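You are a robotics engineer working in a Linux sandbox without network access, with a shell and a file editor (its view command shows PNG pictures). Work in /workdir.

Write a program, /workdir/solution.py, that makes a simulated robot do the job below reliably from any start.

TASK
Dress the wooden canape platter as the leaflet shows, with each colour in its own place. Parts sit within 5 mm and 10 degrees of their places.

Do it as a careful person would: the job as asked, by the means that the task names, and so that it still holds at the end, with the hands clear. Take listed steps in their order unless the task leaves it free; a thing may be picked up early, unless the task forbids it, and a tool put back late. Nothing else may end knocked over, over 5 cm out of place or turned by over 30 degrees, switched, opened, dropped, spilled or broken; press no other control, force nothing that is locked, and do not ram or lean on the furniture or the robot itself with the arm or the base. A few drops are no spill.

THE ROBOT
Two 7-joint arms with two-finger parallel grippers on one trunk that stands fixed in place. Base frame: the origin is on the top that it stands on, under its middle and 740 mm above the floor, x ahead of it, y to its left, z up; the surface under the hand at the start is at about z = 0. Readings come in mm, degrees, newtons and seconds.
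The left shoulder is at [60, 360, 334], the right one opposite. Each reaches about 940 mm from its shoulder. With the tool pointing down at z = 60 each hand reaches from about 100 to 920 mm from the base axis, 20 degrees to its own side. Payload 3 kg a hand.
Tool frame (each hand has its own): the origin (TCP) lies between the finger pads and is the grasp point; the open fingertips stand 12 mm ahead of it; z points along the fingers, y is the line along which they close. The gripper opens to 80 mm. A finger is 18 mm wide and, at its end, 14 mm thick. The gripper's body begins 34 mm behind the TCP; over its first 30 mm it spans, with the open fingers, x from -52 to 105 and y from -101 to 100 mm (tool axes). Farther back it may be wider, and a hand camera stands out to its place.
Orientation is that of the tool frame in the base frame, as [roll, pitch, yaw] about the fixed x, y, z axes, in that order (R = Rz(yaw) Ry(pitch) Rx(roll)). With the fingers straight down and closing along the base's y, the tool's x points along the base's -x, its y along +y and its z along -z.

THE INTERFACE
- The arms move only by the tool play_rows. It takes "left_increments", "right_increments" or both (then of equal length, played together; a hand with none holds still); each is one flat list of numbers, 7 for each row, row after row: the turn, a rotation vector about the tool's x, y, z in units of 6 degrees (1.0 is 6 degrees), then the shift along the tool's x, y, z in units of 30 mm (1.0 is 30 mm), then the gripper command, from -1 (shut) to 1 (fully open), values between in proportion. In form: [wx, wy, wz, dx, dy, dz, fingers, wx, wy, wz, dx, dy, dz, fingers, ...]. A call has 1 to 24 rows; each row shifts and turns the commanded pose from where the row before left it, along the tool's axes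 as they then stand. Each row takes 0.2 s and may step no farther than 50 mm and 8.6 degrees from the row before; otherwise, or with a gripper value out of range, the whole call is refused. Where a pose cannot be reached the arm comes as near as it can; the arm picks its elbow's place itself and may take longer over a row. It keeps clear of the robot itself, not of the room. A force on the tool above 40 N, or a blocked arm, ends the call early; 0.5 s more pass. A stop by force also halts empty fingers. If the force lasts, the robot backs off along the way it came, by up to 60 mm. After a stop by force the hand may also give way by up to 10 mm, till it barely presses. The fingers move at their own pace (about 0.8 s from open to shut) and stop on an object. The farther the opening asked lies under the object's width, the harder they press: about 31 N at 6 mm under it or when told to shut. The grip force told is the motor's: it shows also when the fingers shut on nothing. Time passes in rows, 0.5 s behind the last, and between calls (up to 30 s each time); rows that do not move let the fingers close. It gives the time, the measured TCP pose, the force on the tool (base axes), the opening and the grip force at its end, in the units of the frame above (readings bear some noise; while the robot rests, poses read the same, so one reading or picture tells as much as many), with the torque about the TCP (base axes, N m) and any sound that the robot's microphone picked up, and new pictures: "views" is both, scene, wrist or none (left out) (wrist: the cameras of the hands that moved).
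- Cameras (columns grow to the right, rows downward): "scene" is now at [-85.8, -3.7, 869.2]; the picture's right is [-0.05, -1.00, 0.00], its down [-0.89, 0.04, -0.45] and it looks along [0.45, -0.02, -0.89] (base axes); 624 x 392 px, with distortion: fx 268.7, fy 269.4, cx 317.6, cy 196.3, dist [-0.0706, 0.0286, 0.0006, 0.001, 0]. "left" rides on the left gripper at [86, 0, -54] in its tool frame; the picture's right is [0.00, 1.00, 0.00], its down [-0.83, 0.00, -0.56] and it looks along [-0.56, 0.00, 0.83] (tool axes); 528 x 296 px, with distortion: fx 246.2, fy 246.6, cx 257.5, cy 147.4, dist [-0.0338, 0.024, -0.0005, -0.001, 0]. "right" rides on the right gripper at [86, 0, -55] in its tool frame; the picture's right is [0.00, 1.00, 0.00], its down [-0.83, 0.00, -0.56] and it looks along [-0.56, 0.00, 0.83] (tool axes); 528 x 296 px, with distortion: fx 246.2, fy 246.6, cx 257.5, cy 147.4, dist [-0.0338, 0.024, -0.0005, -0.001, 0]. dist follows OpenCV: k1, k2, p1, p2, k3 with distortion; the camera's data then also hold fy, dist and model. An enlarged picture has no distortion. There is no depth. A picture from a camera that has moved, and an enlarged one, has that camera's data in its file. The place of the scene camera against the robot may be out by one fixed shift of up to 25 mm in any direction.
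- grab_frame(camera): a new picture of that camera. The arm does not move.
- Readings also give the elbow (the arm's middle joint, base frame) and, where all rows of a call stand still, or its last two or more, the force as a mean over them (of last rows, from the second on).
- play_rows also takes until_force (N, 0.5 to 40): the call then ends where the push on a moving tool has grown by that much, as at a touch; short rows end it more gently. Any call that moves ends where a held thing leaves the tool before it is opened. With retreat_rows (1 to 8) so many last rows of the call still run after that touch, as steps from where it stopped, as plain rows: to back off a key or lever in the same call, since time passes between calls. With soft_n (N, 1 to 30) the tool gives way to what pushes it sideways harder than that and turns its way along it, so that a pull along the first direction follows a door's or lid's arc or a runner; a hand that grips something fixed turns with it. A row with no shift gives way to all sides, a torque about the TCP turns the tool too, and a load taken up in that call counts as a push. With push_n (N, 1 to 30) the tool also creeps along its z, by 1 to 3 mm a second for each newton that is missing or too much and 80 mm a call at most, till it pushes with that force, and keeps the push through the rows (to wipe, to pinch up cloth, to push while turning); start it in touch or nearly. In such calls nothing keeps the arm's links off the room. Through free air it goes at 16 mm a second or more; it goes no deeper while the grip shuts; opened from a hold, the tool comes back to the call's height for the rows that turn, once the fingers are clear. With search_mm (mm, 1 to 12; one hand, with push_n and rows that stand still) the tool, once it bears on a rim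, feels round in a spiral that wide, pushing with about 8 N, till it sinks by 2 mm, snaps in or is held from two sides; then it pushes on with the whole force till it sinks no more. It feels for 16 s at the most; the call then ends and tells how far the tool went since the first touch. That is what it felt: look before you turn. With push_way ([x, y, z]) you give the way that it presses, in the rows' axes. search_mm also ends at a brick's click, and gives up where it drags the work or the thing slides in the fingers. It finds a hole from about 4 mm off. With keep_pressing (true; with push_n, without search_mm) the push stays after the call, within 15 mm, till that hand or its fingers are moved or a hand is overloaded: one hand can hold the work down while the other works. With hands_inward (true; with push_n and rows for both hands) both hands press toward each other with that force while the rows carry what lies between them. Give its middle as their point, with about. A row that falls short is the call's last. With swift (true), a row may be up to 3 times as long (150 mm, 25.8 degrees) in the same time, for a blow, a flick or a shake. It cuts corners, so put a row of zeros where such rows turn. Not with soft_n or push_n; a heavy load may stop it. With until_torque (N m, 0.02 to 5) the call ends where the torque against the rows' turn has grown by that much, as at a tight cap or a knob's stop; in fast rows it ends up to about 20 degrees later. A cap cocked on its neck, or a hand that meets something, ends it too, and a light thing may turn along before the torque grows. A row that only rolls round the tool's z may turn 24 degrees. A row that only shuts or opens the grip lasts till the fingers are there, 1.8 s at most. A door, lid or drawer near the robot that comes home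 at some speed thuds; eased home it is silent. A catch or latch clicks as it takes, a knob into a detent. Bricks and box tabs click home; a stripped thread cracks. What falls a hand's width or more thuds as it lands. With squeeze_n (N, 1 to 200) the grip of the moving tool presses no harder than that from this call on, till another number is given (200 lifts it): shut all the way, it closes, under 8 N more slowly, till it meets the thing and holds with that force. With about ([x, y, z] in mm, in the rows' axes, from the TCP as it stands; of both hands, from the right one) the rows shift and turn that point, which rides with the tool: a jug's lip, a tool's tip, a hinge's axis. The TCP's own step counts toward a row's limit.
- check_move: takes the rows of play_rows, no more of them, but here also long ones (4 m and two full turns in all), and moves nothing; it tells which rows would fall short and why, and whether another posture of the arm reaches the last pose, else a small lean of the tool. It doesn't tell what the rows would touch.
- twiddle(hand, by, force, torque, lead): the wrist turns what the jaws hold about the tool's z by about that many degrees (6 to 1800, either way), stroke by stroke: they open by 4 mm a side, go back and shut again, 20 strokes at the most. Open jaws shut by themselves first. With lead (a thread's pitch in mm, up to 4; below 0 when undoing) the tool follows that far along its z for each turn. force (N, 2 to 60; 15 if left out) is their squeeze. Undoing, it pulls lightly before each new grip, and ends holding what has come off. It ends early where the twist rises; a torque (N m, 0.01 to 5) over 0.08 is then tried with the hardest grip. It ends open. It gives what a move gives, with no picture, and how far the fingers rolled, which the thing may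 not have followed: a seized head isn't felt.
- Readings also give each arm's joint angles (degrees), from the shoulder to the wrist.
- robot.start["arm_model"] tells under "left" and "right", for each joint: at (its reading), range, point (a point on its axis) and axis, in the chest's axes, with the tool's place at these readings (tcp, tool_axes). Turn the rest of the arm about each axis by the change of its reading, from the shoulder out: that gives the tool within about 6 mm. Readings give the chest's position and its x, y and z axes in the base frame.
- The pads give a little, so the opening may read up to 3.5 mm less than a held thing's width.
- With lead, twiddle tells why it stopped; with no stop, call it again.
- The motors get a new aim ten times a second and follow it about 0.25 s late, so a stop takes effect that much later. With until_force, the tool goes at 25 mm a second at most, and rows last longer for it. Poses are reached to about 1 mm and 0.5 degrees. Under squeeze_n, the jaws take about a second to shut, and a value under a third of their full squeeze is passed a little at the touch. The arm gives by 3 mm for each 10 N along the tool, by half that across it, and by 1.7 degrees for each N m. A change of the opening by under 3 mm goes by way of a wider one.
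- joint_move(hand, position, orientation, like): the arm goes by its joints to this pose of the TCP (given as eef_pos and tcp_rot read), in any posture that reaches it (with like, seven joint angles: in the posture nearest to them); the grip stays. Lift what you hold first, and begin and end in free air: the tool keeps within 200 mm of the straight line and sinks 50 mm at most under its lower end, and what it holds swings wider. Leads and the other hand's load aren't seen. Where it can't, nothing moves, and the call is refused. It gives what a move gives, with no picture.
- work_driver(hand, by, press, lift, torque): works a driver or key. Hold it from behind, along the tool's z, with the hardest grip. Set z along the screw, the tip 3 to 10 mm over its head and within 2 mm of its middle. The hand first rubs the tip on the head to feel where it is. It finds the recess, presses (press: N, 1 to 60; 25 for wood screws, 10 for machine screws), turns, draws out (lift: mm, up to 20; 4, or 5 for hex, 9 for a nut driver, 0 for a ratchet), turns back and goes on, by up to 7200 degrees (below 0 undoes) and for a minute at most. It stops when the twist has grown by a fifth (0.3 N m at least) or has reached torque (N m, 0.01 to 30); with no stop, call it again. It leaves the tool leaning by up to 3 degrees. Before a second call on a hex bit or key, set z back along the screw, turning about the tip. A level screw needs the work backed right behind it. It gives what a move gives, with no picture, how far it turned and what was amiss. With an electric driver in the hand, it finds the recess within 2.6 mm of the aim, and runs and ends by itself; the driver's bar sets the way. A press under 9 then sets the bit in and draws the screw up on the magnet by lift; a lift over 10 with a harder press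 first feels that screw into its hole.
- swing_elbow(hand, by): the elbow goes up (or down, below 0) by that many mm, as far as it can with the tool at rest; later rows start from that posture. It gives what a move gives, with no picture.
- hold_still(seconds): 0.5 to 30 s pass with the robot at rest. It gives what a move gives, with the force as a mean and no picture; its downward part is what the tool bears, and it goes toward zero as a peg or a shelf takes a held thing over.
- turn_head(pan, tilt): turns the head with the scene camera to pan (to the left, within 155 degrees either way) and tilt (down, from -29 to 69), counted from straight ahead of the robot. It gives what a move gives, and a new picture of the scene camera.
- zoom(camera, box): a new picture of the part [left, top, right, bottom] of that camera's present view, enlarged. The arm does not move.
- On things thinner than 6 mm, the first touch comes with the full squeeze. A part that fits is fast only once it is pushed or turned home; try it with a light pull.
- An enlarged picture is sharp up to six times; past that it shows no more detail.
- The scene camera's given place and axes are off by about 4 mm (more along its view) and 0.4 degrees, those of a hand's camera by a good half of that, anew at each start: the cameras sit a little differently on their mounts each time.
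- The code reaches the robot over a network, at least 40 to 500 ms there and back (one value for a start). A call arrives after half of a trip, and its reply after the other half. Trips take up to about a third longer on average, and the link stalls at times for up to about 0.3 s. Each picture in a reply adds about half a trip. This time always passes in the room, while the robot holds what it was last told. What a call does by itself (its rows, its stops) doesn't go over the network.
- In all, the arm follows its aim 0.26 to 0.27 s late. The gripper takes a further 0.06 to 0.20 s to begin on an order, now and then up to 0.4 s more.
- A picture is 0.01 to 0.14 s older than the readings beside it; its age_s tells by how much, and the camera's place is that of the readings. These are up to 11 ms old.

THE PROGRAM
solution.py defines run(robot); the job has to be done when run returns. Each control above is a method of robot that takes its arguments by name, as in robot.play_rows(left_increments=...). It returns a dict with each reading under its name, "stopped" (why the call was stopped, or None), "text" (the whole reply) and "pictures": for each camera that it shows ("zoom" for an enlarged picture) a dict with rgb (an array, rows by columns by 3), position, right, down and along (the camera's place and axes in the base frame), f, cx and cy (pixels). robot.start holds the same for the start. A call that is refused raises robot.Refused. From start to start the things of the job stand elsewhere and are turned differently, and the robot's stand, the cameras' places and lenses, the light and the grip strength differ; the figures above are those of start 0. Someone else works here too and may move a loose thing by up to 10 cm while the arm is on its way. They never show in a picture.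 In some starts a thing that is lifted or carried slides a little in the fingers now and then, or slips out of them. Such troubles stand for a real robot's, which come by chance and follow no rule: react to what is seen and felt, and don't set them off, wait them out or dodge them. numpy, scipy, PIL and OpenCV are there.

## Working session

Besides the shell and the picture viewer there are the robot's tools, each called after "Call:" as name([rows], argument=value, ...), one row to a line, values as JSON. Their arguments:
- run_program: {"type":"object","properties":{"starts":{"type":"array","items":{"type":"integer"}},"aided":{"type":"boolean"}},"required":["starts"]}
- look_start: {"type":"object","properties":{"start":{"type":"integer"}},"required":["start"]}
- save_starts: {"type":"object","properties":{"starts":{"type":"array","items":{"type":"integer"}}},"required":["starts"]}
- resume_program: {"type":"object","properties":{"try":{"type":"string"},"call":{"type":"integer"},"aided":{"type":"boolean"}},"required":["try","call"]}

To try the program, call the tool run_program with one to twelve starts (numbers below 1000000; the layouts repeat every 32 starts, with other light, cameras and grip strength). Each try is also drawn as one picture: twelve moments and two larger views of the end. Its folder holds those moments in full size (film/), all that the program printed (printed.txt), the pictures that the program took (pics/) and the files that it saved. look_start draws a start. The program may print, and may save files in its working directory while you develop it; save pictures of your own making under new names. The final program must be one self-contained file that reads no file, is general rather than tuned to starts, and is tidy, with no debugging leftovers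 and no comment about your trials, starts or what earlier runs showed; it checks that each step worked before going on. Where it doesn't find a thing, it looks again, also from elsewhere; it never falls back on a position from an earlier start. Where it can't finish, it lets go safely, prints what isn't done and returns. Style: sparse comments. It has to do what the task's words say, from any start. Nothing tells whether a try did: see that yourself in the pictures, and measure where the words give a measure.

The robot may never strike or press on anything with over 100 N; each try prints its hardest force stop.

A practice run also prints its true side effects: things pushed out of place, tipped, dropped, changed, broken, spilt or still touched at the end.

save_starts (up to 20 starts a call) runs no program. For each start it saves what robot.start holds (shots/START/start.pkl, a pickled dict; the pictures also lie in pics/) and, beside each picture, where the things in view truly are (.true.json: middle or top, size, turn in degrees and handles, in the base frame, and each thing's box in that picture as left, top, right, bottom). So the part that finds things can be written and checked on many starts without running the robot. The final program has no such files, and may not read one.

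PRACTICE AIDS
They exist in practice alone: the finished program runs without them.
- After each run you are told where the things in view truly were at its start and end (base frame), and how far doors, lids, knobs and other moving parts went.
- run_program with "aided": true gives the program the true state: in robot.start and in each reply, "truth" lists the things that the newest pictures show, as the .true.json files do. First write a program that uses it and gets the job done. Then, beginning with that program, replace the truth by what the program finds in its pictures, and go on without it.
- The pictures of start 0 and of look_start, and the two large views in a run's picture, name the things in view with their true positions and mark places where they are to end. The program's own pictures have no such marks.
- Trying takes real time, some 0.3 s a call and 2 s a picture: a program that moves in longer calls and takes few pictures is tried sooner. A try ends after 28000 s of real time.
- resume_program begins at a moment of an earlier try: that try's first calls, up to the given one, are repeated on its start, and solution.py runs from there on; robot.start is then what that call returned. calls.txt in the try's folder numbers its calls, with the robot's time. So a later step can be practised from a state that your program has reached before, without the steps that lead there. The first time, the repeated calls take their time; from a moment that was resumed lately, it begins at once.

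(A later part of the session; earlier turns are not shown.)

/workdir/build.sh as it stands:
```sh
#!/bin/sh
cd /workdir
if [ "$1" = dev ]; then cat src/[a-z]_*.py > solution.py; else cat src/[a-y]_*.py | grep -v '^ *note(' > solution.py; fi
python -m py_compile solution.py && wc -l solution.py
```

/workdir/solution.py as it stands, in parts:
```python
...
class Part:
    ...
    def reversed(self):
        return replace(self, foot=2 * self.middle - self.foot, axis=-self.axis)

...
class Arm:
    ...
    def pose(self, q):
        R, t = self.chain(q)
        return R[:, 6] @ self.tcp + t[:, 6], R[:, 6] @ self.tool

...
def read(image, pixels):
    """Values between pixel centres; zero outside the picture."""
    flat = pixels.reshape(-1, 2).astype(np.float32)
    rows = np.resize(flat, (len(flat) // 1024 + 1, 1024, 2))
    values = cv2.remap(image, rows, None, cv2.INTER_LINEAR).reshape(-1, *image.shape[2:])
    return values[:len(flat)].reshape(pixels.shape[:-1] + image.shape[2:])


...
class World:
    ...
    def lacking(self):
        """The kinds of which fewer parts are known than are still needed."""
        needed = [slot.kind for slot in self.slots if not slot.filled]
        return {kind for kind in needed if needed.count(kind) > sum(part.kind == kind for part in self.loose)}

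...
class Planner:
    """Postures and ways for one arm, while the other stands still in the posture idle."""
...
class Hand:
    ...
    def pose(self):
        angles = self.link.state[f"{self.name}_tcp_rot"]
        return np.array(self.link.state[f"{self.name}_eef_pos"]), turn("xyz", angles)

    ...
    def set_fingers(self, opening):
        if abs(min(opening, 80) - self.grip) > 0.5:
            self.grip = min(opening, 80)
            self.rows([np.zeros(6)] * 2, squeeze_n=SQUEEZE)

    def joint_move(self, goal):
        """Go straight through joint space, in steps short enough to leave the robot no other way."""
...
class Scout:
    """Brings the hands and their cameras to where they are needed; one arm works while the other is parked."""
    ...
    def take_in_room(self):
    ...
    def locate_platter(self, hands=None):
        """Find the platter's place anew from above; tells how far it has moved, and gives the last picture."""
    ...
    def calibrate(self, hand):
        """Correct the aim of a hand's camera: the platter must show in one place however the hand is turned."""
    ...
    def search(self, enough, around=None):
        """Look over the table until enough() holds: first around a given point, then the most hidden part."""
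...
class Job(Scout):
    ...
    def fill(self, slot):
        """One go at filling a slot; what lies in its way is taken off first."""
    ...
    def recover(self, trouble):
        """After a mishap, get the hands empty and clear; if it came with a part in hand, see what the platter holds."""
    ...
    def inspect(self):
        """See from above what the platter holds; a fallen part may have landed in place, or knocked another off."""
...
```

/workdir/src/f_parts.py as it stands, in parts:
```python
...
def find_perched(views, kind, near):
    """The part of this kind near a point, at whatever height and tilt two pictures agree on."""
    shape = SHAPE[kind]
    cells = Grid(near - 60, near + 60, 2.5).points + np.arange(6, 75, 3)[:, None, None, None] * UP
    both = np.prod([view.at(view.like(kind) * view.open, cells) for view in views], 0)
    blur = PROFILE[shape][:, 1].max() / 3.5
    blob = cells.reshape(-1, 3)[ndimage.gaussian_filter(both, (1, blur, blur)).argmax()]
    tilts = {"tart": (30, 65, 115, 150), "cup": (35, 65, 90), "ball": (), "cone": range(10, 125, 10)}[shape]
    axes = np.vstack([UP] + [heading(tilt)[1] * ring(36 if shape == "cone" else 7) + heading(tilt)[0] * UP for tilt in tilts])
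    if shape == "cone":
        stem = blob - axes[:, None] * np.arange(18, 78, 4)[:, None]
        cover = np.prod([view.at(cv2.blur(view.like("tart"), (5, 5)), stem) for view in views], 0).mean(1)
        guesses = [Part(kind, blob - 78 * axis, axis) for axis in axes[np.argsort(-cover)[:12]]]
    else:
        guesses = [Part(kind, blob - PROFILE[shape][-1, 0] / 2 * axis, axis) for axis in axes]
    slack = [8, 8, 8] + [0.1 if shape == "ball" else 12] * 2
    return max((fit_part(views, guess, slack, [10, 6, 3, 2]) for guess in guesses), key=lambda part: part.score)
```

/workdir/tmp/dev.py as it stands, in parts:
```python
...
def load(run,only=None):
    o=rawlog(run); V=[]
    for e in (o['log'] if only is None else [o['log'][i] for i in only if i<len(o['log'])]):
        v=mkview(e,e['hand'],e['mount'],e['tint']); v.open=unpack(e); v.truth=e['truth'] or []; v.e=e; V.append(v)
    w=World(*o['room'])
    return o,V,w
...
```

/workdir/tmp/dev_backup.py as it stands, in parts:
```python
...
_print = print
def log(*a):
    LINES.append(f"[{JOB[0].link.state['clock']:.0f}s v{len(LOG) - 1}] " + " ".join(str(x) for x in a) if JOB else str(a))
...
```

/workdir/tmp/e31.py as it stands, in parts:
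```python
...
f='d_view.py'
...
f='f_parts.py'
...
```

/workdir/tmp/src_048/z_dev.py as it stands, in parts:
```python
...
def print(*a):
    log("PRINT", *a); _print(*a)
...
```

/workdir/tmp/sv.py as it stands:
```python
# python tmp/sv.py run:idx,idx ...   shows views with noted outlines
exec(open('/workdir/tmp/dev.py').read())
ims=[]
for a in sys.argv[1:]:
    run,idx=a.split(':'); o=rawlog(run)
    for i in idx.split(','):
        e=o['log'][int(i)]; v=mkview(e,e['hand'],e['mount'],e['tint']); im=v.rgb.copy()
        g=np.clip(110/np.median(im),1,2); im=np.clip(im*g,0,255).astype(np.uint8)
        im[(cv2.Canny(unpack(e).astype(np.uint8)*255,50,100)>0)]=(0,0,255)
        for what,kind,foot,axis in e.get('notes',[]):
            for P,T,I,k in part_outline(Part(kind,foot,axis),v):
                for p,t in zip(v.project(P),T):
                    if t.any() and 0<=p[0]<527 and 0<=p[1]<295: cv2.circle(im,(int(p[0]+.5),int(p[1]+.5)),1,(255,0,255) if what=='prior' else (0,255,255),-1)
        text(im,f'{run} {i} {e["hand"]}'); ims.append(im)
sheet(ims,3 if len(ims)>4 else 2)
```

```bash
cd /workdir && sed -i 's/"tart": (30, 65, 115, 150)/"tart": (30, 65, 115, 150, 175)/' src/f_parts.py && cut -c1-220 tmp/x_resume2.py | head -30; ./build.sh dev && head -10 tmp/x_resume2.py > tmp/x_resume3.py && cat >> tmp/x_resume3.py <<'EOF'
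def _focus(self):
    self.take_in_room(); self.locate_platter([[hand] for hand in self.hands]); world = self.world
    for hand in reversed(self.hands): self.calibrate(hand)
    for s in world.slots[:3]: s.filled = True
    slot = world.slots[3]; world.tumbled.add('tart'); self.lost_at = np.array([600, 190, 8.])
    for _ in range(7):
        try:
            self.fill(slot)
            if slot.filled: return self.inspect()
        except Trouble as t:
            self.recover(t)
Job.dress = _focus
EOF
cat tmp/x_resume3.py >> solution.py; tail -25 solution.py | cut -c1-200; python -m py_compile solution.py
```

```text
def _link_init(self, robot):
    self.robot = robot
    state = dict(robot.start)
    if "arm_model" not in state or len(state["pictures"]) < 2:
        state = dict(robot.play_rows(left_increments=[0, 0, 0, 0, 0, 0, 1] * 3, right_increments=[0, 0, 0, 0, 0, -1, 1] * 3, views="wrist"))
        state["arm_model"] = robot.start.get("arm_model") or MODEL
    self.state = state
Link.__init__ = _link_init
def _focus(self):
    self.take_in_room(); self.locate_platter([[hand] for hand in self.hands]); world = self.world
    for hand in reversed(self.hands): self.calibrate(hand)
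    for s in world.slots[:6]: s.filled = True
    slot = world.slots[6]; world.tumbled.add('beetroot'); self.lost_at = np.array([450, -210, 8.])
    for _ in range(6):
        try:
            self.fill(slot)
            if slot.filled: return
        except Trouble as t:
            self.recover(t)
Job.dress = _focus
2049 solution.py
        LOG[-1]["open"] = np.packbits(LOG[-1].pop("view").open > 0)
        w = JOB[0].world
        pickle.dump(dict(log=LOG, room=(w.back, w.right, w.leaflets, w.platter), wood=w.wood, trays=w.from_tray, clutter=w.from_clutter), open("out.pkl", "wb"))

def _link_init(self, robot):
    self.robot = robot
    state = dict(robot.start)
    if "arm_model" not in state or len(state["pictures"]) < 2:
        state = dict(robot.play_rows(left_increments=[0, 0, 0, 0, 0, 0, 1] * 3, right_increments=[0, 0, 0, 0, 0, -1, 1] * 3, views="wrist"))
        state["arm_model"] = robot.start.get("arm_model") or MODEL
    self.state = state
Link.__init__ = _link_init
def _focus(self):
def _focus(self):
    self.take_in_room(); self.locate_platter([[hand] for hand in self.hands]); world = self.world
    for hand in reversed(self.hands): self.calibrate(hand)
    for s in world.slots[:3]: s.filled = True
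    slot = world.slots[3]; world.tumbled.add('tart'); self.lost_at = np.array([600, 190, 8.])
    for _ in range(7):
        try:
            self.fill(slot)
            if slot.filled: return self.inspect()
        except Trouble as t:
            self.recover(t)
Job.dress = _focusSorry: IndentationError: expected an indented block after function definition on line 2059 (solution.py, line 2060)
```

```bash
cd /workdir && sed -i '10d' tmp/x_resume3.py && ./build.sh dev && grep '^MODEL' runs/045_start640/solution.py >> solution.py && cat tmp/x_resume3.py >> solution.py && python -m py_compile solution.py
```

```text
2049 solution.py
```

Call:
resume_program(try="050_start770", call=131, aided=true)

```text
start 770: the program ran to its end; ended at 429 s after 90 calls; force stops 0; side effects: none; picture: runs/051_start770/film.png
truly, at the start (base frame, mm): canape platter middle [390.0, -100.0, 24.0], turned -90.0 degrees; tart shell middle [326.0, 145.0, 12.0], turned -34.0 degrees; beetroot cup middle [580.0, -372.0, 11.0], turned 58.0 degrees; mozzarella pearl middle [175.0, -177.0, 11.0], turned 156.0 degrees; salmon cone middle [505.0, 47.0, 11.0], turned 90.0 degrees; tart shell middle [166.0, -70.0, 8.0], turned 113.0 degrees; cucumber cup middle [492.0, -508.0, 11.0], turned -53.0 degrees; cherry tomato middle [509.0, -103.0, 11.0], turned -2.0 degrees; avocado cone middle [365.0, 318.0, 11.0], turned -23.0 degrees; tart shell middle [614.0, 182.0, 8.0], turned 171.0 degrees; beetroot cup middle [258.0, -106.0, 11.0], turned -17.0 degrees; mozzarella pearl middle [300.0, -495.0, 11.0], turned 33.0 degrees; avocado cone middle [505.0, -45.0, 11.0], turned 95.0 degrees; tart shell middle [511.0, 267.0, 8.0], turned 93.0 degrees; cucumber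 cup middle [529.0, -183.0, 11.0], turned -131.0 degrees; cherry tomato middle [545.0, -234.0, 11.0], turned -95.0 degrees
truly, at the end (base frame, mm): canape platter middle [390.0, -100.0, 24.0], turned -90.0 degrees; tart shell middle [360.0, 8.0, 23.0], turned -48.0 degrees; beetroot cup middle [580.0, -372.0, 11.0], turned 58.0 degrees; mozzarella pearl middle [175.0, -177.0, 11.0], turned 156.0 degrees; salmon cone middle [505.0, 47.0, 11.0], turned 90.0 degrees; tart shell middle [361.0, -63.0, 23.0], turned 112.0 degrees; cucumber cup middle [492.0, -508.0, 11.0], turned -53.0 degrees; cherry tomato middle [509.0, -103.0, 11.0], turned -2.0 degrees; avocado cone middle [365.0, 318.0, 11.0], turned -23.0 degrees; tart shell middle [360.0, -208.0, 23.0], turned -103.0 degrees; beetroot cup middle [258.0, -106.0, 11.0], turned -17.0 degrees; mozzarella pearl middle [300.0, -495.0, 11.0], turned 33.0 degrees; avocado cone middle [505.0, -45.0, 11.0], turned 95.0 degrees; tart shell middle [361.0, -136.0, 23.0], turned 89.0 degrees; cucumber cup middle [529.0, -183.0, 11.0], turned -131.0 degrees; cherry tomato middle [545.0, -234.0, 11.0], turned -95.0 degrees
Not done: the platter lacks beetroot, cucumber, beetroot, cucumber, mozzarella, tomato, mozzarella, tomato, salmon, avocado, avocado, salmon.
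```

```bash
cd /workdir; grep -v stock runs/051_start770/log.txt | cut -c1-230 | tail -25; python - <<'EOF'
import pickle
o=pickle.load(open('/workdir/runs/051_start770/out.pkl','rb')); n=len(o['log']); print(n)
import os; os.system('python tmp/sv.py 051_start770:'+','.join(map(str,range(n-9,n))))
EOF
```

```text
[334s v12] lowered [-0.5  0.1 -0. ] False
[337s v12] shut 46.0
[340s v12] aside [242.1 -12.6  28.5]
[359s v12] lowered [0.5 0.  1. ] True
[374s v13] way up tart True err [ 0.5 -0.1  0.6] true tilt 0 yaw -81.0
[374s v13] plan tart right [231.5 -27.1   8.6] (np.float64(3.9), True, array([-16., -19., -97.]), 73)
[380s v14] hover tart right [231.2 -27.7   8.3] tilt 0.0 yaw -66.7 score 0.83 err [ 0.2 -0.7  0.3] true tilt 0 yaw -81.0 
[390s v14] lowered [0.3 0.6 0.1] False
[393s v14] shut 48.0
[397s v15] held tart right [ 359.6 -208.7   90.1] tilt 0.1 yaw 176.0 score 1.00 err [-0.4 -0.7  0.1] true tilt 0 yaw -103.0 | shift(tool) [ 0.4 -0.1 -0.3] prior tilt 0.2 yaw 50.0 err [-0.2 -0.5 -0.4] tru open 48.0 s0 1.00
[400s v16] platter [390.2 -99.9 -90. ] 0.86 0.3261100669247753
[404s v17] held tart right [ 359.5 -208.7   89.8] tilt 0.5 yaw 176.3 score 1.00 err [-1.5 -1.7 -0.2] true tilt 0 yaw -103.0 | shift(tool) [ 0.4 -0.  -0.3] prior tilt 0.3 yaw 142.1 err [-1.3 -1.5 -0.6] tru open 48.0 s0 1.00
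[414s v17] lowered [ 0.2 -0.1 -0.1] False
[417s v18] placed tart right [ 360.3 -207.7   22.3] tilt 0.0 yaw -147.4 score 0.90 err [ 0.3  0.3 -0.7] true tilt 0 yaw -103.0 | off [0.3 0.3 0. ]
[423s v19] platter [ 390.3 -100.2  -89.9] 0.84 0.5948440985479063
[423s v19] placed tart right [359.7   7.9  22.3] tilt 0.0 yaw -55.5 score 1.00 err [-0.3 -0.1 -0.7] true tilt 0 yaw -48.0 | off [-0.5 -0.1  0. ]
[423s v19] placed tart right [361.  -63.3  22.3] tilt 0.0 yaw -32.2 score 1.00 err [ 0.  -0.3 -0.7] true tilt 0 yaw 112.0 | off [0.9 0.7 0. ]
[423s v19] placed tart right [ 361.  -136.    22.3] tilt 0.0 yaw 28.4 score 1.00 err [-0.  -0.  -0.7] true tilt 0 yaw 89.0 | off [ 0.9 -0.1  0. ]
[423s v19] placed tart right [ 360.1 -208.2   22.3] tilt 0.0 yaw 57.0 score 0.97 err [ 0.1 -0.2 -0.7] true tilt 0 yaw -103.0 | off [ 0.2 -0.2  0. ]
[423s v19] placed salmon right [434.2   7.9  67. ] tilt 0.0 yaw 0.0 score 0.00  | off [0. 0. 0.]
[423s v19] placed avocado right [434.1 -64.1  67. ] tilt 0.0 yaw 0.0 score 0.00  | off [0. 0. 0.]
[423s v19] placed avocado right [ 434.  -136.1   67. ] tilt 0.0 yaw 0.0 score 0.00  | off [0. 0. 0.]
[423s v19] placed salmon right [ 433.9 -208.1   67. ] tilt 0.0 yaw 0.0 score 0.00  | off [0. 0. 0.]
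[428s v19] PRINT Not done: the platter lacks beetroot, cucumber, beetroot, cucumber, mozzarella, tomato, mozzarella, tomato, salmon, avocado, avocado, salmon.
[428s v19] real 253 cpu 24 MB 133
20
```

View /workdir/tmp/g.png

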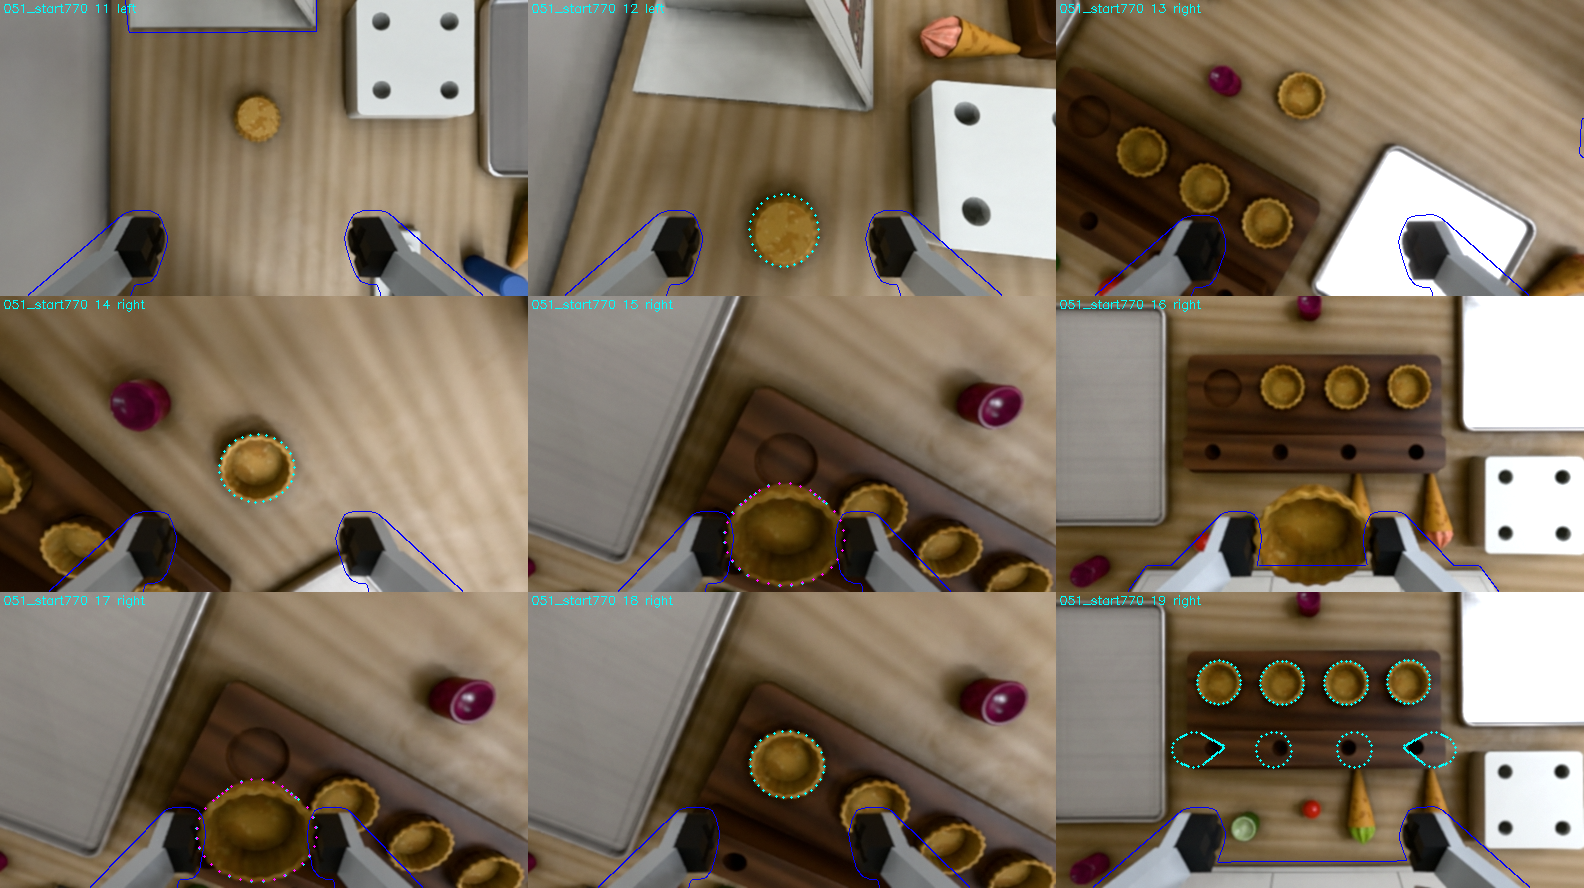

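```bash
cd /workdir && cat > tmp/x_drop.py <<'EOF'

_RNG, _DROPS = np.random.default_rng(), {}
_travel = Scout.travel
def _drop_travel(self, hand, goal):
    slot = getattr(self, "now", None)
    if hand.held and slot is not None and slot not in _DROPS:
        _DROPS[slot] = True
        if _RNG.random() < {"tart": 0.6, "cone": 0.7}.get(hand.held.shape, 0.9):
            other = self.other(hand)
            way = Planner(self.world, hand.arm, other.arm, other.joints).way(hand.joints, goal, hand.opening, hand.held)
            if way:
                k = _RNG.integers(len(way))
                for q in way[:k]: hand.joint_move(q)
                hand.joint_move(hand.joints + (way[k] - hand.joints) * _RNG.uniform(0.1, 0.95))
                log("DROP", hand.held.kind, hand.pose[0])
                hand.set_fingers(hand.opening + 10); hand.set_fingers(0)
    return _travel(self, hand, goal)
Scout.travel = _drop_travel
def _drop_dress(self):
    self.take_in_room(); self.locate_platter([[hand] for hand in self.hands]); world = self.world
    self.search(lambda: not world.lacking())
    skip = ("beetroot", "mozzarella") if _RNG.random() < 0.5 else ("cucumber", "tomato")
    def keep(test):
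        world.steps = [[s for s in step if test(s)] for step in world.steps]; world.slots = sum(world.steps, [])
    keep(lambda s: s.kind not in skip)
    tries = dict.fromkeys(world.slots, 0)
    while (step := next((step for step in world.steps if not all(slot.filled for slot in step)), None)) and time.time() - T0 < 1750:
        slot = self.now = min((slot for slot in step if not slot.filled), key=lambda slot: tries[slot] // 3)
        tries[slot] += 1
        if tries[slot] > 9:
            print("ABANDON", slot.kind); keep(lambda s: s.filled or s.local[:2] != slot.local[:2]); continue
        try:
            self.fill(slot)
            if all(slot.filled for slot in step): self.inspect()
        except Trouble as trouble:
            if "is to be found" in str(trouble): tries[slot] += 5
            world.tumbled.add(slot.kind); self.recover(trouble)
Job.dress = _drop_dress
def print(*a):
    log("PRINT", *a)
    if "slipped" not in str(a[0]): _print(*a)
EOF
./build.sh dev && cat tmp/x_drop.py >> solution.py && python -m py_compile solution.py && cat > tmp/t72.py <<'EOF'
exec(open('/workdir/tmp/dev.py').read())
o,V,w=load('051_start770')
for a,b,k,n in((13,14,'tart',[231,-27,8]),(13,14,'beetroot',[258,-106,11]),(11,12,'tart',[643,205,8]),(16,12,'salmon',[530,47,11]),(19,15,'beetroot',[258,-106,11])):
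    t=time.time(); f=find_perched([V[a],V[b]],k,np.array(n,float)); print(k,f.middle,f.axis,f.score,time.time()-t)
EOF
python tmp/t72.py
```

```text
2049 solution.py
tart [231.37 -27.27   7.49] [ 0.01 -0.04  1.  ] 0.9 1.146824598312378
beetroot [ 258.74 -106.39    9.91] [-0.08  0.04  1.  ] 0.8 0.7325615882873535
tart [645.24 204.61   7.25] [-0.23  0.04 -0.97] 0.9722222222222222 1.0381700992584229
salmon [505.12  47.6   12.65] [0.98 0.06 0.18] 0.75 0.6000101566314697
beetroot [ 257.54 -105.1    10.12] [ 0.44 -0.89  0.1 ] 0.5909090909090909 0.6660146713256836
```

Call:
run_program(starts=[801,802,805,809,812,816,820,823,826,827], aided=true)

```text
start 801: the program ran to its end; ended at 1267 s after 620 calls; force stops 0; side effects: none; picture: runs/052_start801/film.png
truly, at the start (base frame, mm): canape platter middle [390.0, 0.0, 24.0], turned -90.0 degrees; tart shell middle [255.0, 93.0, 8.0], turned 141.0 degrees; beetroot cup middle [221.0, -60.0, 11.0], turned 83.0 degrees; mozzarella pearl middle [118.0, -206.0, 11.0], turned 178.0 degrees; salmon cone middle [528.0, 75.0, 11.0], turned -168.0 degrees; tart shell middle [349.0, 304.0, 12.0], turned -56.0 degrees; cucumber cup middle [373.0, -385.0, 11.0], turned -6.0 degrees; cherry tomato middle [287.0, -115.0, 11.0], turned 42.0 degrees; avocado cone middle [526.0, 370.0, 11.0], turned -24.0 degrees; tart shell middle [98.0, 198.0, 8.0], turned 86.0 degrees; beetroot cup middle [192.0, -182.0, 11.0], turned -173.0 degrees; mozzarella pearl middle [487.0, -372.0, 11.0], turned -154.0 degrees; avocado cone middle [511.0, -27.0, 11.0], turned -27.0 degrees; tart shell middle [335.0, 393.0, 8.0], turned 34.0 degrees; cucumber cup middle [376.0, -232.0, 15.0], turned -173.0 degrees; cherry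 tomato middle [658.0, -226.0, 11.0], turned 72.0 degrees
truly, at the end (base frame, mm): canape platter middle [390.0, -10.0, 24.0], turned -88.0 degrees; tart shell middle [358.0, 24.0, 23.0], turned 123.0 degrees; beetroot cup middle [356.0, 97.0, 30.0], turned 101.0 degrees; mozzarella pearl middle [362.0, -48.0, 47.0], turned -132.0 degrees; salmon cone middle [528.0, 75.0, 11.0], turned -168.0 degrees; tart shell middle [358.0, 24.0, 31.0], turned -87.0 degrees; cucumber cup middle [373.0, -385.0, 11.0], turned -6.0 degrees; cherry tomato middle [287.0, -116.0, 11.0], turned 41.0 degrees; avocado cone middle [526.0, 370.0, 11.0], turned -24.0 degrees; tart shell middle [362.0, -48.0, 23.0], turned 170.0 degrees; beetroot cup middle [361.0, -48.0, 30.0], turned -155.0 degrees; mozzarella pearl middle [357.0, 96.0, 47.0], turned -51.0 degrees; avocado cone middle [511.0, -27.0, 11.0], turned -27.0 degrees; tart shell middle [358.0, 98.0, 23.0], turned 3.0 degrees; cucumber cup middle [376.0, -232.0, 15.0], turned -173.0 degrees; cherry tomato middle [658.0, -226.0, 11.0], turned 72.0 degrees
the tart has gone from its place
no tart is to be found
the tart has left its place
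the tart has gone from its place
ABANDON tart
the beetroot is no longer where it was
the tart has left its place
the tart was not caught
the tart has left its place
the tart does not go into its place
Not done: the platter lacks salmon, avocado, avocado, salmon.

start 802: the program ran to its end; ended at 1216 s after 563 calls; force stops 0; side effects: none; picture: runs/052_start802/film.png
truly, at the start (base frame, mm): canape platter middle [390.0, -100.0, 24.0], turned -90.0 degrees; tart shell middle [326.0, 145.0, 12.0], turned -34.0 degrees; beetroot cup middle [580.0, -372.0, 11.0], turned 58.0 degrees; mozzarella pearl middle [175.0, -177.0, 11.0], turned 156.0 degrees; salmon cone middle [505.0, 47.0, 11.0], turned 90.0 degrees; tart shell middle [166.0, -70.0, 8.0], turned 113.0 degrees; cucumber cup middle [492.0, -508.0, 11.0], turned -53.0 degrees; cherry tomato middle [509.0, -104.0, 11.0], turned -2.0 degrees; avocado cone middle [365.0, 317.0, 11.0], turned -23.0 degrees; tart shell middle [614.0, 181.0, 8.0], turned 171.0 degrees; beetroot cup middle [258.0, -106.0, 11.0], turned -17.0 degrees; mozzarella pearl middle [299.0, -495.0, 11.0], turned 33.0 degrees; avocado cone middle [505.0, -45.0, 11.0], turned 95.0 degrees; tart shell middle [511.0, 267.0, 8.0], turned 93.0 degrees; cucumber cup middle [529.0, -183.0, 11.0], turned -131.0 degrees; cherry tomato middle [545.0, -235.0, 11.0], turned -95.0 degrees
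truly, at the end (base frame, mm): canape platter middle [390.0, -100.0, 24.0], turned -90.0 degrees; tart shell middle [360.0, 9.0, 23.0], turned -13.0 degrees; beetroot cup middle [359.0, -136.0, 30.0], turned 55.0 degrees; mozzarella pearl middle [360.0, -137.0, 47.0], turned 179.0 degrees; salmon cone middle [433.0, 8.0, 67.0], turned 128.0 degrees; tart shell middle [345.0, -48.0, 28.0], turned 100.0 degrees; cucumber cup middle [492.0, -508.0, 11.0], turned -53.0 degrees; cherry tomato middle [489.0, -139.0, 11.0], turned 65.0 degrees; avocado cone middle [384.0, -111.0, 31.0], turned -155.0 degrees; tart shell middle [358.0, -137.0, 23.0], turned 105.0 degrees; beetroot cup middle [357.0, 9.0, 30.0], turned 6.0 degrees; mozzarella pearl middle [357.0, 9.0, 47.0], turned 127.0 degrees; avocado cone middle [434.0, -64.0, 67.0], turned -18.0 degrees; tart shell middle [358.0, -209.0, 23.0], turned 33.0 degrees; cucumber cup middle [529.0, -183.0, 11.0], turned -131.0 degrees; cherry tomato middle [545.0, -235.0, 11.0], turned -95.0 degrees
the fingers do not get down to the salmon
the tart has left its place
Not done: the platter lacks tart, avocado, salmon.

start 805: the program ran to its end; ended at 1183 s after 593 calls; force stops 0; side effects: none; picture: runs/052_start805/film.png
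truly, at the start (base frame, mm): canape platter middle [390.0, 0.0, 24.0], turned -90.0 degrees; tart shell middle [420.0, 404.0, 8.0], turned -97.0 degrees; beetroot cup middle [476.0, -292.0, 15.0], turned 133.0 degrees; mozzarella pearl middle [501.0, -21.0, 11.0], turned 80.0 degrees; salmon cone middle [506.0, 352.0, 11.0], turned -177.0 degrees; tart shell middle [153.0, 143.0, 8.0], turned -110.0 degrees; cucumber cup middle [194.0, -265.0, 11.0], turned 165.0 degrees; cherry tomato middle [172.0, -16.0, 11.0], turned -32.0 degrees; avocado cone middle [623.0, 268.0, 11.0], turned 147.0 degrees; tart shell middle [118.0, 252.0, 8.0], turned -96.0 degrees; beetroot cup middle [379.0, -420.0, 11.0], turned 134.0 degrees; mozzarella pearl middle [528.0, -66.0, 11.0], turned -18.0 degrees; avocado cone middle [537.0, 150.0, 11.0], turned -61.0 degrees; tart shell middle [271.0, 12.0, 8.0], turned 153.0 degrees; cucumber cup middle [525.0, 49.0, 11.0], turned 59.0 degrees; cherry tomato middle [249.0, -134.0, 11.0], turned 10.0 degrees
truly, at the end (base frame, mm): canape platter middle [390.0, 0.0, 24.0], turned -90.0 degrees; tart shell middle [359.0, 36.0, 23.0], turned -128.0 degrees; beetroot cup middle [476.0, -292.0, 15.0], turned 133.0 degrees; mozzarella pearl middle [501.0, -21.0, 11.0], turned 80.0 degrees; salmon cone middle [429.0, 315.0, 11.0], turned 7.0 degrees; tart shell middle [361.0, -108.0, 23.0], turned -155.0 degrees; cucumber cup middle [359.0, 36.0, 30.0], turned 106.0 degrees; cherry tomato middle [359.0, 37.0, 47.0], turned -79.0 degrees; avocado cone middle [222.0, 1.0, 11.0], turned 112.0 degrees; tart shell middle [360.0, -37.0, 23.0], turned 26.0 degrees; beetroot cup middle [379.0, -420.0, 11.0], turned 134.0 degrees; mozzarella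 pearl middle [528.0, -66.0, 11.0], turned -18.0 degrees; avocado cone middle [434.0, 36.0, 67.0], turned -140.0 degrees; tart shell middle [358.0, 108.0, 23.0], turned 138.0 degrees; cucumber cup middle [360.0, -107.0, 30.0], turned 5.0 degrees; cherry tomato middle [360.0, -107.0, 47.0], turned 163.0 degrees
the tart has left its place
Not done: the platter lacks avocado, salmon.

start 809: the program ran to its end; ended at 1286 s after 558 calls; force stops 0; side effects: none; picture: runs/052_start809/film.png
truly, at the start (base frame, mm): canape platter middle [399.0, -101.0, 24.0], turned -88.0 degrees; tart shell middle [361.0, 222.0, 12.0], turned -20.0 degrees; beetroot cup middle [270.0, -508.0, 11.0], turned -91.0 degrees; mozzarella pearl middle [203.0, -53.0, 11.0], turned -171.0 degrees; salmon cone middle [278.0, -38.0, 11.0], turned 170.0 degrees; tart shell middle [277.0, 133.0, 12.0], turned 107.0 degrees; cucumber cup middle [527.0, -206.0, 11.0], turned -10.0 degrees; cherry tomato middle [193.0, -158.0, 11.0], turned -178.0 degrees; avocado cone middle [538.0, 54.0, 11.0], turned 177.0 degrees; tart shell middle [133.0, 213.0, 8.0], turned -69.0 degrees; beetroot cup middle [543.0, -477.0, 11.0], turned 73.0 degrees; mozzarella pearl middle [632.0, -422.0, 11.0], turned -45.0 degrees; avocado cone middle [601.0, 268.0, 11.0], turned 165.0 degrees; tart shell middle [357.0, 133.0, 12.0], turned 141.0 degrees; cucumber cup middle [375.0, -339.0, 15.0], turned 175.0 degrees; cherry tomato middle [643.0, -356.0, 11.0], turned 147.0 degrees
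truly, at the end (base frame, mm): canape platter middle [399.0, -101.0, 24.0], turned -88.0 degrees; tart shell middle [370.0, -138.0, 23.0], turned -54.0 degrees; beetroot cup middle [270.0, -508.0, 11.0], turned -91.0 degrees; mozzarella pearl middle [203.0, -53.0, 11.0], turned -171.0 degrees; salmon cone middle [226.0, -133.0, 11.0], turned -130.0 degrees; tart shell middle [366.0, -65.0, 23.0], turned 109.0 degrees; cucumber cup middle [367.0, -66.0, 30.0], turned 39.0 degrees; cherry tomato middle [366.0, -66.0, 47.0], turned -147.0 degrees; avocado cone middle [443.0, -135.0, 67.0], turned 85.0 degrees; tart shell middle [372.0, -210.0, 23.0], turned -129.0 degrees; beetroot cup middle [543.0, -477.0, 11.0], turned 73.0 degrees; mozzarella pearl middle [662.0, -419.0, 11.0], turned -123.0 degrees; avocado cone middle [441.0, -63.0, 67.0], turned 157.0 degrees; tart shell middle [364.0, 7.0, 23.0], turned -89.0 degrees; cucumber cup middle [372.0, -209.0, 30.0], turned -113.0 degrees; cherry tomato middle [371.0, -209.0, 47.0], turned 58.0 degrees
the tart does not sit in its place
Not done: the platter lacks salmon, salmon.

start 812: the program ran to its end; ended at 1214 s after 507 calls; force stops 0; side effects: none; picture: runs/052_start812/film.png
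truly, at the start (base frame, mm): canape platter middle [379.0, -102.0, 24.0], turned -89.0 degrees; tart shell middle [260.0, 236.0, 12.0], turned 53.0 degrees; beetroot cup middle [261.0, -58.0, 11.0], turned -95.0 degrees; mozzarella pearl middle [253.0, -3.0, 11.0], turned 123.0 degrees; salmon cone middle [629.0, 189.0, 11.0], turned -83.0 degrees; tart shell middle [176.0, -15.0, 8.0], turned -112.0 degrees; cucumber cup middle [197.0, -138.0, 11.0], turned -157.0 degrees; cherry tomato middle [530.0, -242.0, 11.0], turned 1.0 degrees; avocado cone middle [516.0, 254.0, 11.0], turned -44.0 degrees; tart shell middle [150.0, 159.0, 8.0], turned 123.0 degrees; beetroot cup middle [230.0, -384.0, 11.0], turned -87.0 degrees; mozzarella pearl middle [599.0, -354.0, 11.0], turned -62.0 degrees; avocado cone middle [503.0, -122.0, 11.0], turned 10.0 degrees; tart shell middle [372.0, 155.0, 12.0], turned -37.0 degrees; cucumber cup middle [317.0, -402.0, 15.0], turned -85.0 degrees; cherry tomato middle [630.0, -440.0, 11.0], turned -62.0 degrees
truly, at the end (base frame, mm): canape platter middle [379.0, -102.0, 24.0], turned -89.0 degrees; tart shell middle [349.0, -210.0, 23.0], turned 91.0 degrees; beetroot cup middle [347.0, 6.0, 30.0], turned -79.0 degrees; mozzarella pearl middle [348.0, -138.0, 47.0], turned -157.0 degrees; salmon cone middle [419.0, 6.0, 67.0], turned -49.0 degrees; tart shell middle [349.0, -65.0, 23.0], turned -131.0 degrees; cucumber cup middle [197.0, -138.0, 11.0], turned -157.0 degrees; cherry tomato middle [530.0, -242.0, 11.0], turned 1.0 degrees; avocado cone middle [516.0, 254.0, 11.0], turned -44.0 degrees; tart shell middle [348.0, -138.0, 23.0], turned 133.0 degrees; beetroot cup middle [350.0, -138.0, 30.0], turned -37.0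 degrees; mozzarella pearl middle [348.0, 5.0, 47.0], turned 20.0 degrees; avocado cone middle [422.0, -66.0, 67.0], turned 95.0 degrees; tart shell middle [347.0, 6.0, 23.0], turned -41.0 degrees; cucumber cup middle [317.0, -402.0, 15.0], turned -85.0 degrees; cherry tomato middle [630.0, -440.0, 11.0], turned -62.0 degrees
the mozzarella has gone from its place
Not done: the platter lacks avocado, salmon.

start 816: the program ran to its end; ended at 1333 s after 587 calls; force stops 0; side effects: none; picture: runs/052_start816/film.png
truly, at the start (base frame, mm): canape platter middle [390.0, -100.0, 24.0], turned -90.0 degrees; tart shell middle [105.0, -3.0, 8.0], turned -117.0 degrees; beetroot cup middle [338.0, -386.0, 15.0], turned 112.0 degrees; mozzarella pearl middle [268.0, -101.0, 11.0], turned -37.0 degrees; salmon cone middle [656.0, 121.0, 11.0], turned 173.0 degrees; tart shell middle [420.0, 298.0, 8.0], turned 174.0 degrees; cucumber cup middle [512.0, -67.0, 11.0], turned -66.0 degrees; cherry tomato middle [283.0, -194.0, 11.0], turned 33.0 degrees; avocado cone middle [553.0, 248.0, 11.0], turned 92.0 degrees; tart shell middle [285.0, 232.0, 12.0], turned 23.0 degrees; beetroot cup middle [399.0, -462.0, 11.0], turned 115.0 degrees; mozzarella pearl middle [516.0, -129.0, 11.0], turned -151.0 degrees; avocado cone middle [438.0, 221.0, 16.0], turned 114.0 degrees; tart shell middle [244.0, -34.0, 8.0], turned -75.0 degrees; cucumber cup middle [189.0, -211.0, 11.0], turned -22.0 degrees; cherry tomato middle [506.0, -220.0, 11.0], turned 176.0 degrees
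truly, at the end (base frame, mm): canape platter middle [390.0, -100.0, 24.0], turned -90.0 degrees; tart shell middle [360.0, -63.0, 23.0], turned -37.0 degrees; beetroot cup middle [359.0, 6.0, 30.0], turned 129.0 degrees; mozzarella pearl middle [360.0, 6.0, 47.0], turned 116.0 degrees; salmon cone middle [218.0, -34.0, 11.0], turned 38.0 degrees; tart shell middle [360.0, -208.0, 23.0], turned -115.0 degrees; cucumber cup middle [512.0, -67.0, 11.0], turned -66.0 degrees; cherry tomato middle [283.0, -194.0, 11.0], turned 33.0 degrees; avocado cone middle [488.0, 64.0, 11.0], turned 53.0 degrees; tart shell middle [359.0, -137.0, 23.0], turned -25.0 degrees; beetroot cup middle [360.0, -138.0, 30.0], turned 175.0 degrees; mozzarella pearl middle [360.0, -138.0, 47.0], turned 179.0 degrees; avocado cone middle [643.0, 259.0, 11.0], turned 130.0 degrees; tart shell middle [359.0, 7.0, 23.0], turned -74.0 degrees; cucumber cup middle [189.0, -211.0, 11.0], turned -22.0 degrees; cherry tomato middle [506.0, -220.0, 11.0], turned 176.0 degrees
the tart has gone from its place
the mozzarella is no longer where it was
Not done: the platter lacks avocado, avocado, salmon.

start 820: the program ran to its end; ended at 1280 s after 545 calls; force stops 0; side effects: none; picture: runs/052_start820/film.png
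truly, at the start (base frame, mm): canape platter middle [395.0, -102.0, 24.0], turned -88.0 degrees; tart shell middle [203.0, -111.0, 8.0], turned 108.0 degrees; beetroot cup middle [277.0, -362.0, 15.0], turned 180.0 degrees; mozzarella pearl middle [513.0, -110.0, 11.0], turned -129.0 degrees; salmon cone middle [111.0, 155.0, 11.0], turned 132.0 degrees; tart shell middle [176.0, 54.0, 8.0], turned -82.0 degrees; cucumber cup middle [430.0, -490.0, 11.0], turned -36.0 degrees; cherry tomato middle [226.0, -193.0, 11.0], turned 72.0 degrees; avocado cone middle [654.0, 169.0, 11.0], turned 74.0 degrees; tart shell middle [416.0, 297.0, 8.0], turned -178.0 degrees; beetroot cup middle [589.0, -460.0, 11.0], turned 19.0 degrees; avocado cone middle [502.0, -32.0, 19.0], turned 74.0 degrees; tart shell middle [272.0, 290.0, 8.0], turned -138.0 degrees; cucumber cup middle [516.0, -257.0, 11.0], turned 44.0 degrees; cherry tomato middle [262.0, -239.0, 11.0], turned -80.0 degrees; salmon cone middle [285.0, -18.0, 11.0], turned -173.0 degrees
truly, at the end (base frame, mm): canape platter middle [395.0, -102.0, 24.0], turned -88.0 degrees; tart shell middle [369.0, -211.0, 23.0], turned 87.0 degrees; beetroot cup middle [277.0, -362.0, 15.0], turned 180.0 degrees; mozzarella pearl middle [513.0, -115.0, 11.0], turned -127.0 degrees; salmon cone middle [435.0, 7.0, 67.0], turned -135.0 degrees; tart shell middle [361.0, 4.0, 23.0], turned -104.0 degrees; cucumber cup middle [370.0, -211.0, 30.0], turned -8.0 degrees; cherry tomato middle [363.0, -68.0, 47.0], turned 118.0 degrees; avocado cone middle [440.0, -137.0, 67.0], turned -49.0 degrees; tart shell middle [364.0, -65.0, 23.0], turned 158.0 degrees; beetroot cup middle [589.0, -460.0, 11.0], turned 19.0 degrees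; mozzarella pearl middle [203.0, -430.0, 11.0], turned 173.0 degrees; avocado cone middle [438.0, -64.0, 67.0], turned 118.0 degrees; tart shell middle [367.0, -140.0, 23.0], turned 158.0 degrees; cucumber cup middle [363.0, -67.0, 30.0], turned 163.0 degrees; cherry tomato middle [369.0, -212.0, 47.0], turned -167.0 degrees
the cucumber does not sit in its place
the avocado does not go into its place
Not done: the platter lacks salmon.

start 823: the program ran to its end; ended at 1203 s after 480 calls; force stops 0; side effects: none; picture: runs/052_start823/film.png
truly, at the start (base frame, mm): canape platter middle [378.0, -93.0, 24.0], turned -96.0 degrees; tart shell middle [114.0, 34.0, 8.0], turned 73.0 degrees; beetroot cup middle [463.0, -511.0, 11.0], turned 71.0 degrees; mozzarella pearl middle [187.0, -214.0, 11.0], turned 0.0 degrees; salmon cone middle [666.0, 222.0, 11.0], turned -154.0 degrees; tart shell middle [175.0, -82.0, 8.0], turned 7.0 degrees; cucumber cup middle [562.0, -448.0, 11.0], turned -59.0 degrees; cherry tomato middle [102.0, -250.0, 11.0], turned 104.0 degrees; avocado cone middle [479.0, 223.0, 11.0], turned -97.0 degrees; tart shell middle [151.0, 245.0, 8.0], turned 102.0 degrees; beetroot cup middle [256.0, -80.0, 11.0], turned 167.0 degrees; mozzarella pearl middle [307.0, -510.0, 11.0], turned 123.0 degrees; avocado cone middle [342.0, 297.0, 16.0], turned -158.0 degrees; tart shell middle [513.0, -52.0, 8.0], turned 98.0 degrees; cucumber cup middle [513.0, -122.0, 11.0], turned 129.0 degrees; cherry tomato middle [249.0, -175.0, 11.0], turned -174.0 degrees
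truly, at the end (base frame, mm): canape platter middle [378.0, -93.0, 24.0], turned -96.0 degrees; tart shell middle [343.0, -127.0, 23.0], turned 43.0 degrees; beetroot cup middle [360.0, 17.0, 30.0], turned 147.0 degrees; mozzarella pearl middle [344.0, -127.0, 47.0], turned -4.0 degrees; salmon cone middle [666.0, 222.0, 11.0], turned -154.0 degrees; tart shell middle [351.0, -55.0, 23.0], turned -1.0 degrees; cucumber cup middle [562.0, -448.0, 11.0], turned -59.0 degrees; cherry tomato middle [102.0, -250.0, 11.0], turned 104.0 degrees; avocado cone middle [72.0, -133.0, 11.0], turned -65.0 degrees; tart shell middle [336.0, -199.0, 23.0], turned 174.0 degrees; beetroot cup middle [344.0, -127.0, 30.0], turned 172.0 degrees; mozzarella pearl middle [360.0, 17.0, 47.0], turned 174.0 degrees; avocado cone middle [426.0, -63.0, 67.0], turned 77.0 degrees; tart shell middle [359.0, 16.0, 23.0], turned 126.0 degrees; cucumber cup middle [513.0, -122.0, 11.0], turned 129.0 degrees; cherry tomato middle [249.0, -175.0, 11.0], turned -174.0 degrees
the mozzarella has gone from its place
Not done: the platter lacks salmon, avocado, salmon.

start 826: the program ran to its end; ended at 1241 s after 571 calls; force stops 0; side effects: none; picture: runs/052_start826/film.png
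truly, at the start (base frame, mm): canape platter middle [390.0, 50.0, 24.0], turned -90.0 degrees; tart shell middle [324.0, 283.0, 12.0], turned 89.0 degrees; beetroot cup middle [357.0, -321.0, 11.0], turned 56.0 degrees; mozzarella pearl middle [247.0, 82.0, 11.0], turned 160.0 degrees; salmon cone middle [504.0, 92.0, 11.0], turned 13.0 degrees; tart shell middle [185.0, 234.0, 8.0], turned -39.0 degrees; cucumber cup middle [576.0, -203.0, 11.0], turned 141.0 degrees; cherry tomato middle [219.0, -102.0, 11.0], turned -165.0 degrees; avocado cone middle [608.0, 322.0, 11.0], turned 150.0 degrees; tart shell middle [316.0, 387.0, 12.0], turned 4.0 degrees; beetroot cup middle [491.0, -59.0, 11.0], turned 87.0 degrees; mozzarella pearl middle [260.0, -56.0, 11.0], turned -93.0 degrees; avocado cone middle [545.0, 229.0, 17.0], turned -79.0 degrees; tart shell middle [520.0, 153.0, 8.0], turned 177.0 degrees; cucumber cup middle [165.0, -37.0, 11.0], turned 112.0 degrees; cherry tomato middle [542.0, -93.0, 11.0], turned -49.0 degrees
truly, at the end (base frame, mm): canape platter middle [390.0, 50.0, 24.0], turned -90.0 degrees; tart shell middle [360.0, 160.0, 23.0], turned 76.0 degrees; beetroot cup middle [357.0, -321.0, 11.0], turned 56.0 degrees; mozzarella pearl middle [247.0, 82.0, 11.0], turned 160.0 degrees; salmon cone middle [435.0, 158.0, 67.0], turned -58.0 degrees; tart shell middle [361.0, 87.0, 23.0], turned -3.0 degrees; cucumber cup middle [360.0, -59.0, 30.0], turned -126.0 degrees; cherry tomato middle [360.0, -58.0, 47.0], turned -63.0 degrees; avocado cone middle [585.0, 336.0, 22.0], turned -15.0 degrees; tart shell middle [359.0, -59.0, 23.0], turned -37.0 degrees; beetroot cup middle [491.0, -59.0, 11.0], turned 87.0 degrees; mozzarella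 pearl middle [260.0, -56.0, 11.0], turned -93.0 degrees; avocado cone middle [545.0, 219.0, 15.0], turned -72.0 degrees; tart shell middle [360.0, 13.0, 23.0], turned -174.0 degrees; cucumber cup middle [360.0, 86.0, 30.0], turned 101.0 degrees; cherry tomato middle [359.0, 86.0, 47.0], turned -25.0 degrees
the tart has gone from its place
the tart has gone from its place
the tart has gone from its place
the cucumber has left its place
Not done: the platter lacks avocado, avocado, salmon.

start 827: the program ran to its end; ended at 1240 s after 584 calls; force stops 0; side effects: none; picture: runs/052_start827/film.png
truly, at the start (base frame, mm): canape platter middle [370.0, -97.0, 24.0], turned -94.0 degrees; tart shell middle [183.0, 256.0, 8.0], turned 157.0 degrees; beetroot cup middle [174.0, -177.0, 11.0], turned 91.0 degrees; mozzarella pearl middle [251.0, -177.0, 11.0], turned 107.0 degrees; salmon cone middle [477.0, 276.0, 11.0], turned 96.0 degrees; tart shell middle [187.0, -14.0, 8.0], turned 72.0 degrees; cucumber cup middle [492.0, -16.0, 11.0], turned -115.0 degrees; cherry tomato middle [433.0, -529.0, 11.0], turned 133.0 degrees; avocado cone middle [712.0, 229.0, 11.0], turned -94.0 degrees; tart shell middle [280.0, 124.0, 12.0], turned -178.0 degrees; beetroot cup middle [387.0, -358.0, 15.0], turned 158.0 degrees; mozzarella pearl middle [233.0, -424.0, 11.0], turned 126.0 degrees; avocado cone middle [532.0, -105.0, 11.0], turned -108.0 degrees; tart shell middle [353.0, 290.0, 8.0], turned 64.0 degrees; cucumber cup middle [312.0, -411.0, 15.0], turned 134.0 degrees; cherry tomato middle [543.0, -223.0, 11.0], turned 88.0 degrees
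truly, at the end (base frame, mm): canape platter middle [370.0, -97.0, 24.0], turned -94.0 degrees; tart shell middle [338.0, -130.0, 23.0], turned -141.0 degrees; beetroot cup middle [348.0, 13.0, 30.0], turned 121.0 degrees; mozzarella pearl middle [338.0, -132.0, 47.0], turned 126.0 degrees; salmon cone middle [422.0, 7.0, 67.0], turned 4.0 degrees; tart shell middle [347.0, 12.0, 23.0], turned 42.0 degrees; cucumber cup middle [492.0, -16.0, 11.0], turned -115.0 degrees; cherry tomato middle [433.0, -529.0, 11.0], turned 133.0 degrees; avocado cone middle [736.0, 214.0, 11.0], turned -94.0 degrees; tart shell middle [332.0, -204.0, 23.0], turned 105.0 degrees; beetroot cup middle [338.0, -132.0, 30.0], turned 53.0 degrees; mozzarella pearl middle [348.0, 12.0, 47.0], turned 75.0 degrees; avocado cone middle [411.0, -136.0, 67.0], turned 99.0 degrees; tart shell middle [343.0, -59.0, 23.0], turned 22.0 degrees; cucumber cup middle [312.0, -411.0, 15.0], turned 134.0 degrees; cherry tomato middle [529.0, -237.0, 11.0], turned 65.0 degrees
the avocado is no longer where it was
Not done: the platter lacks avocado, salmon.
```

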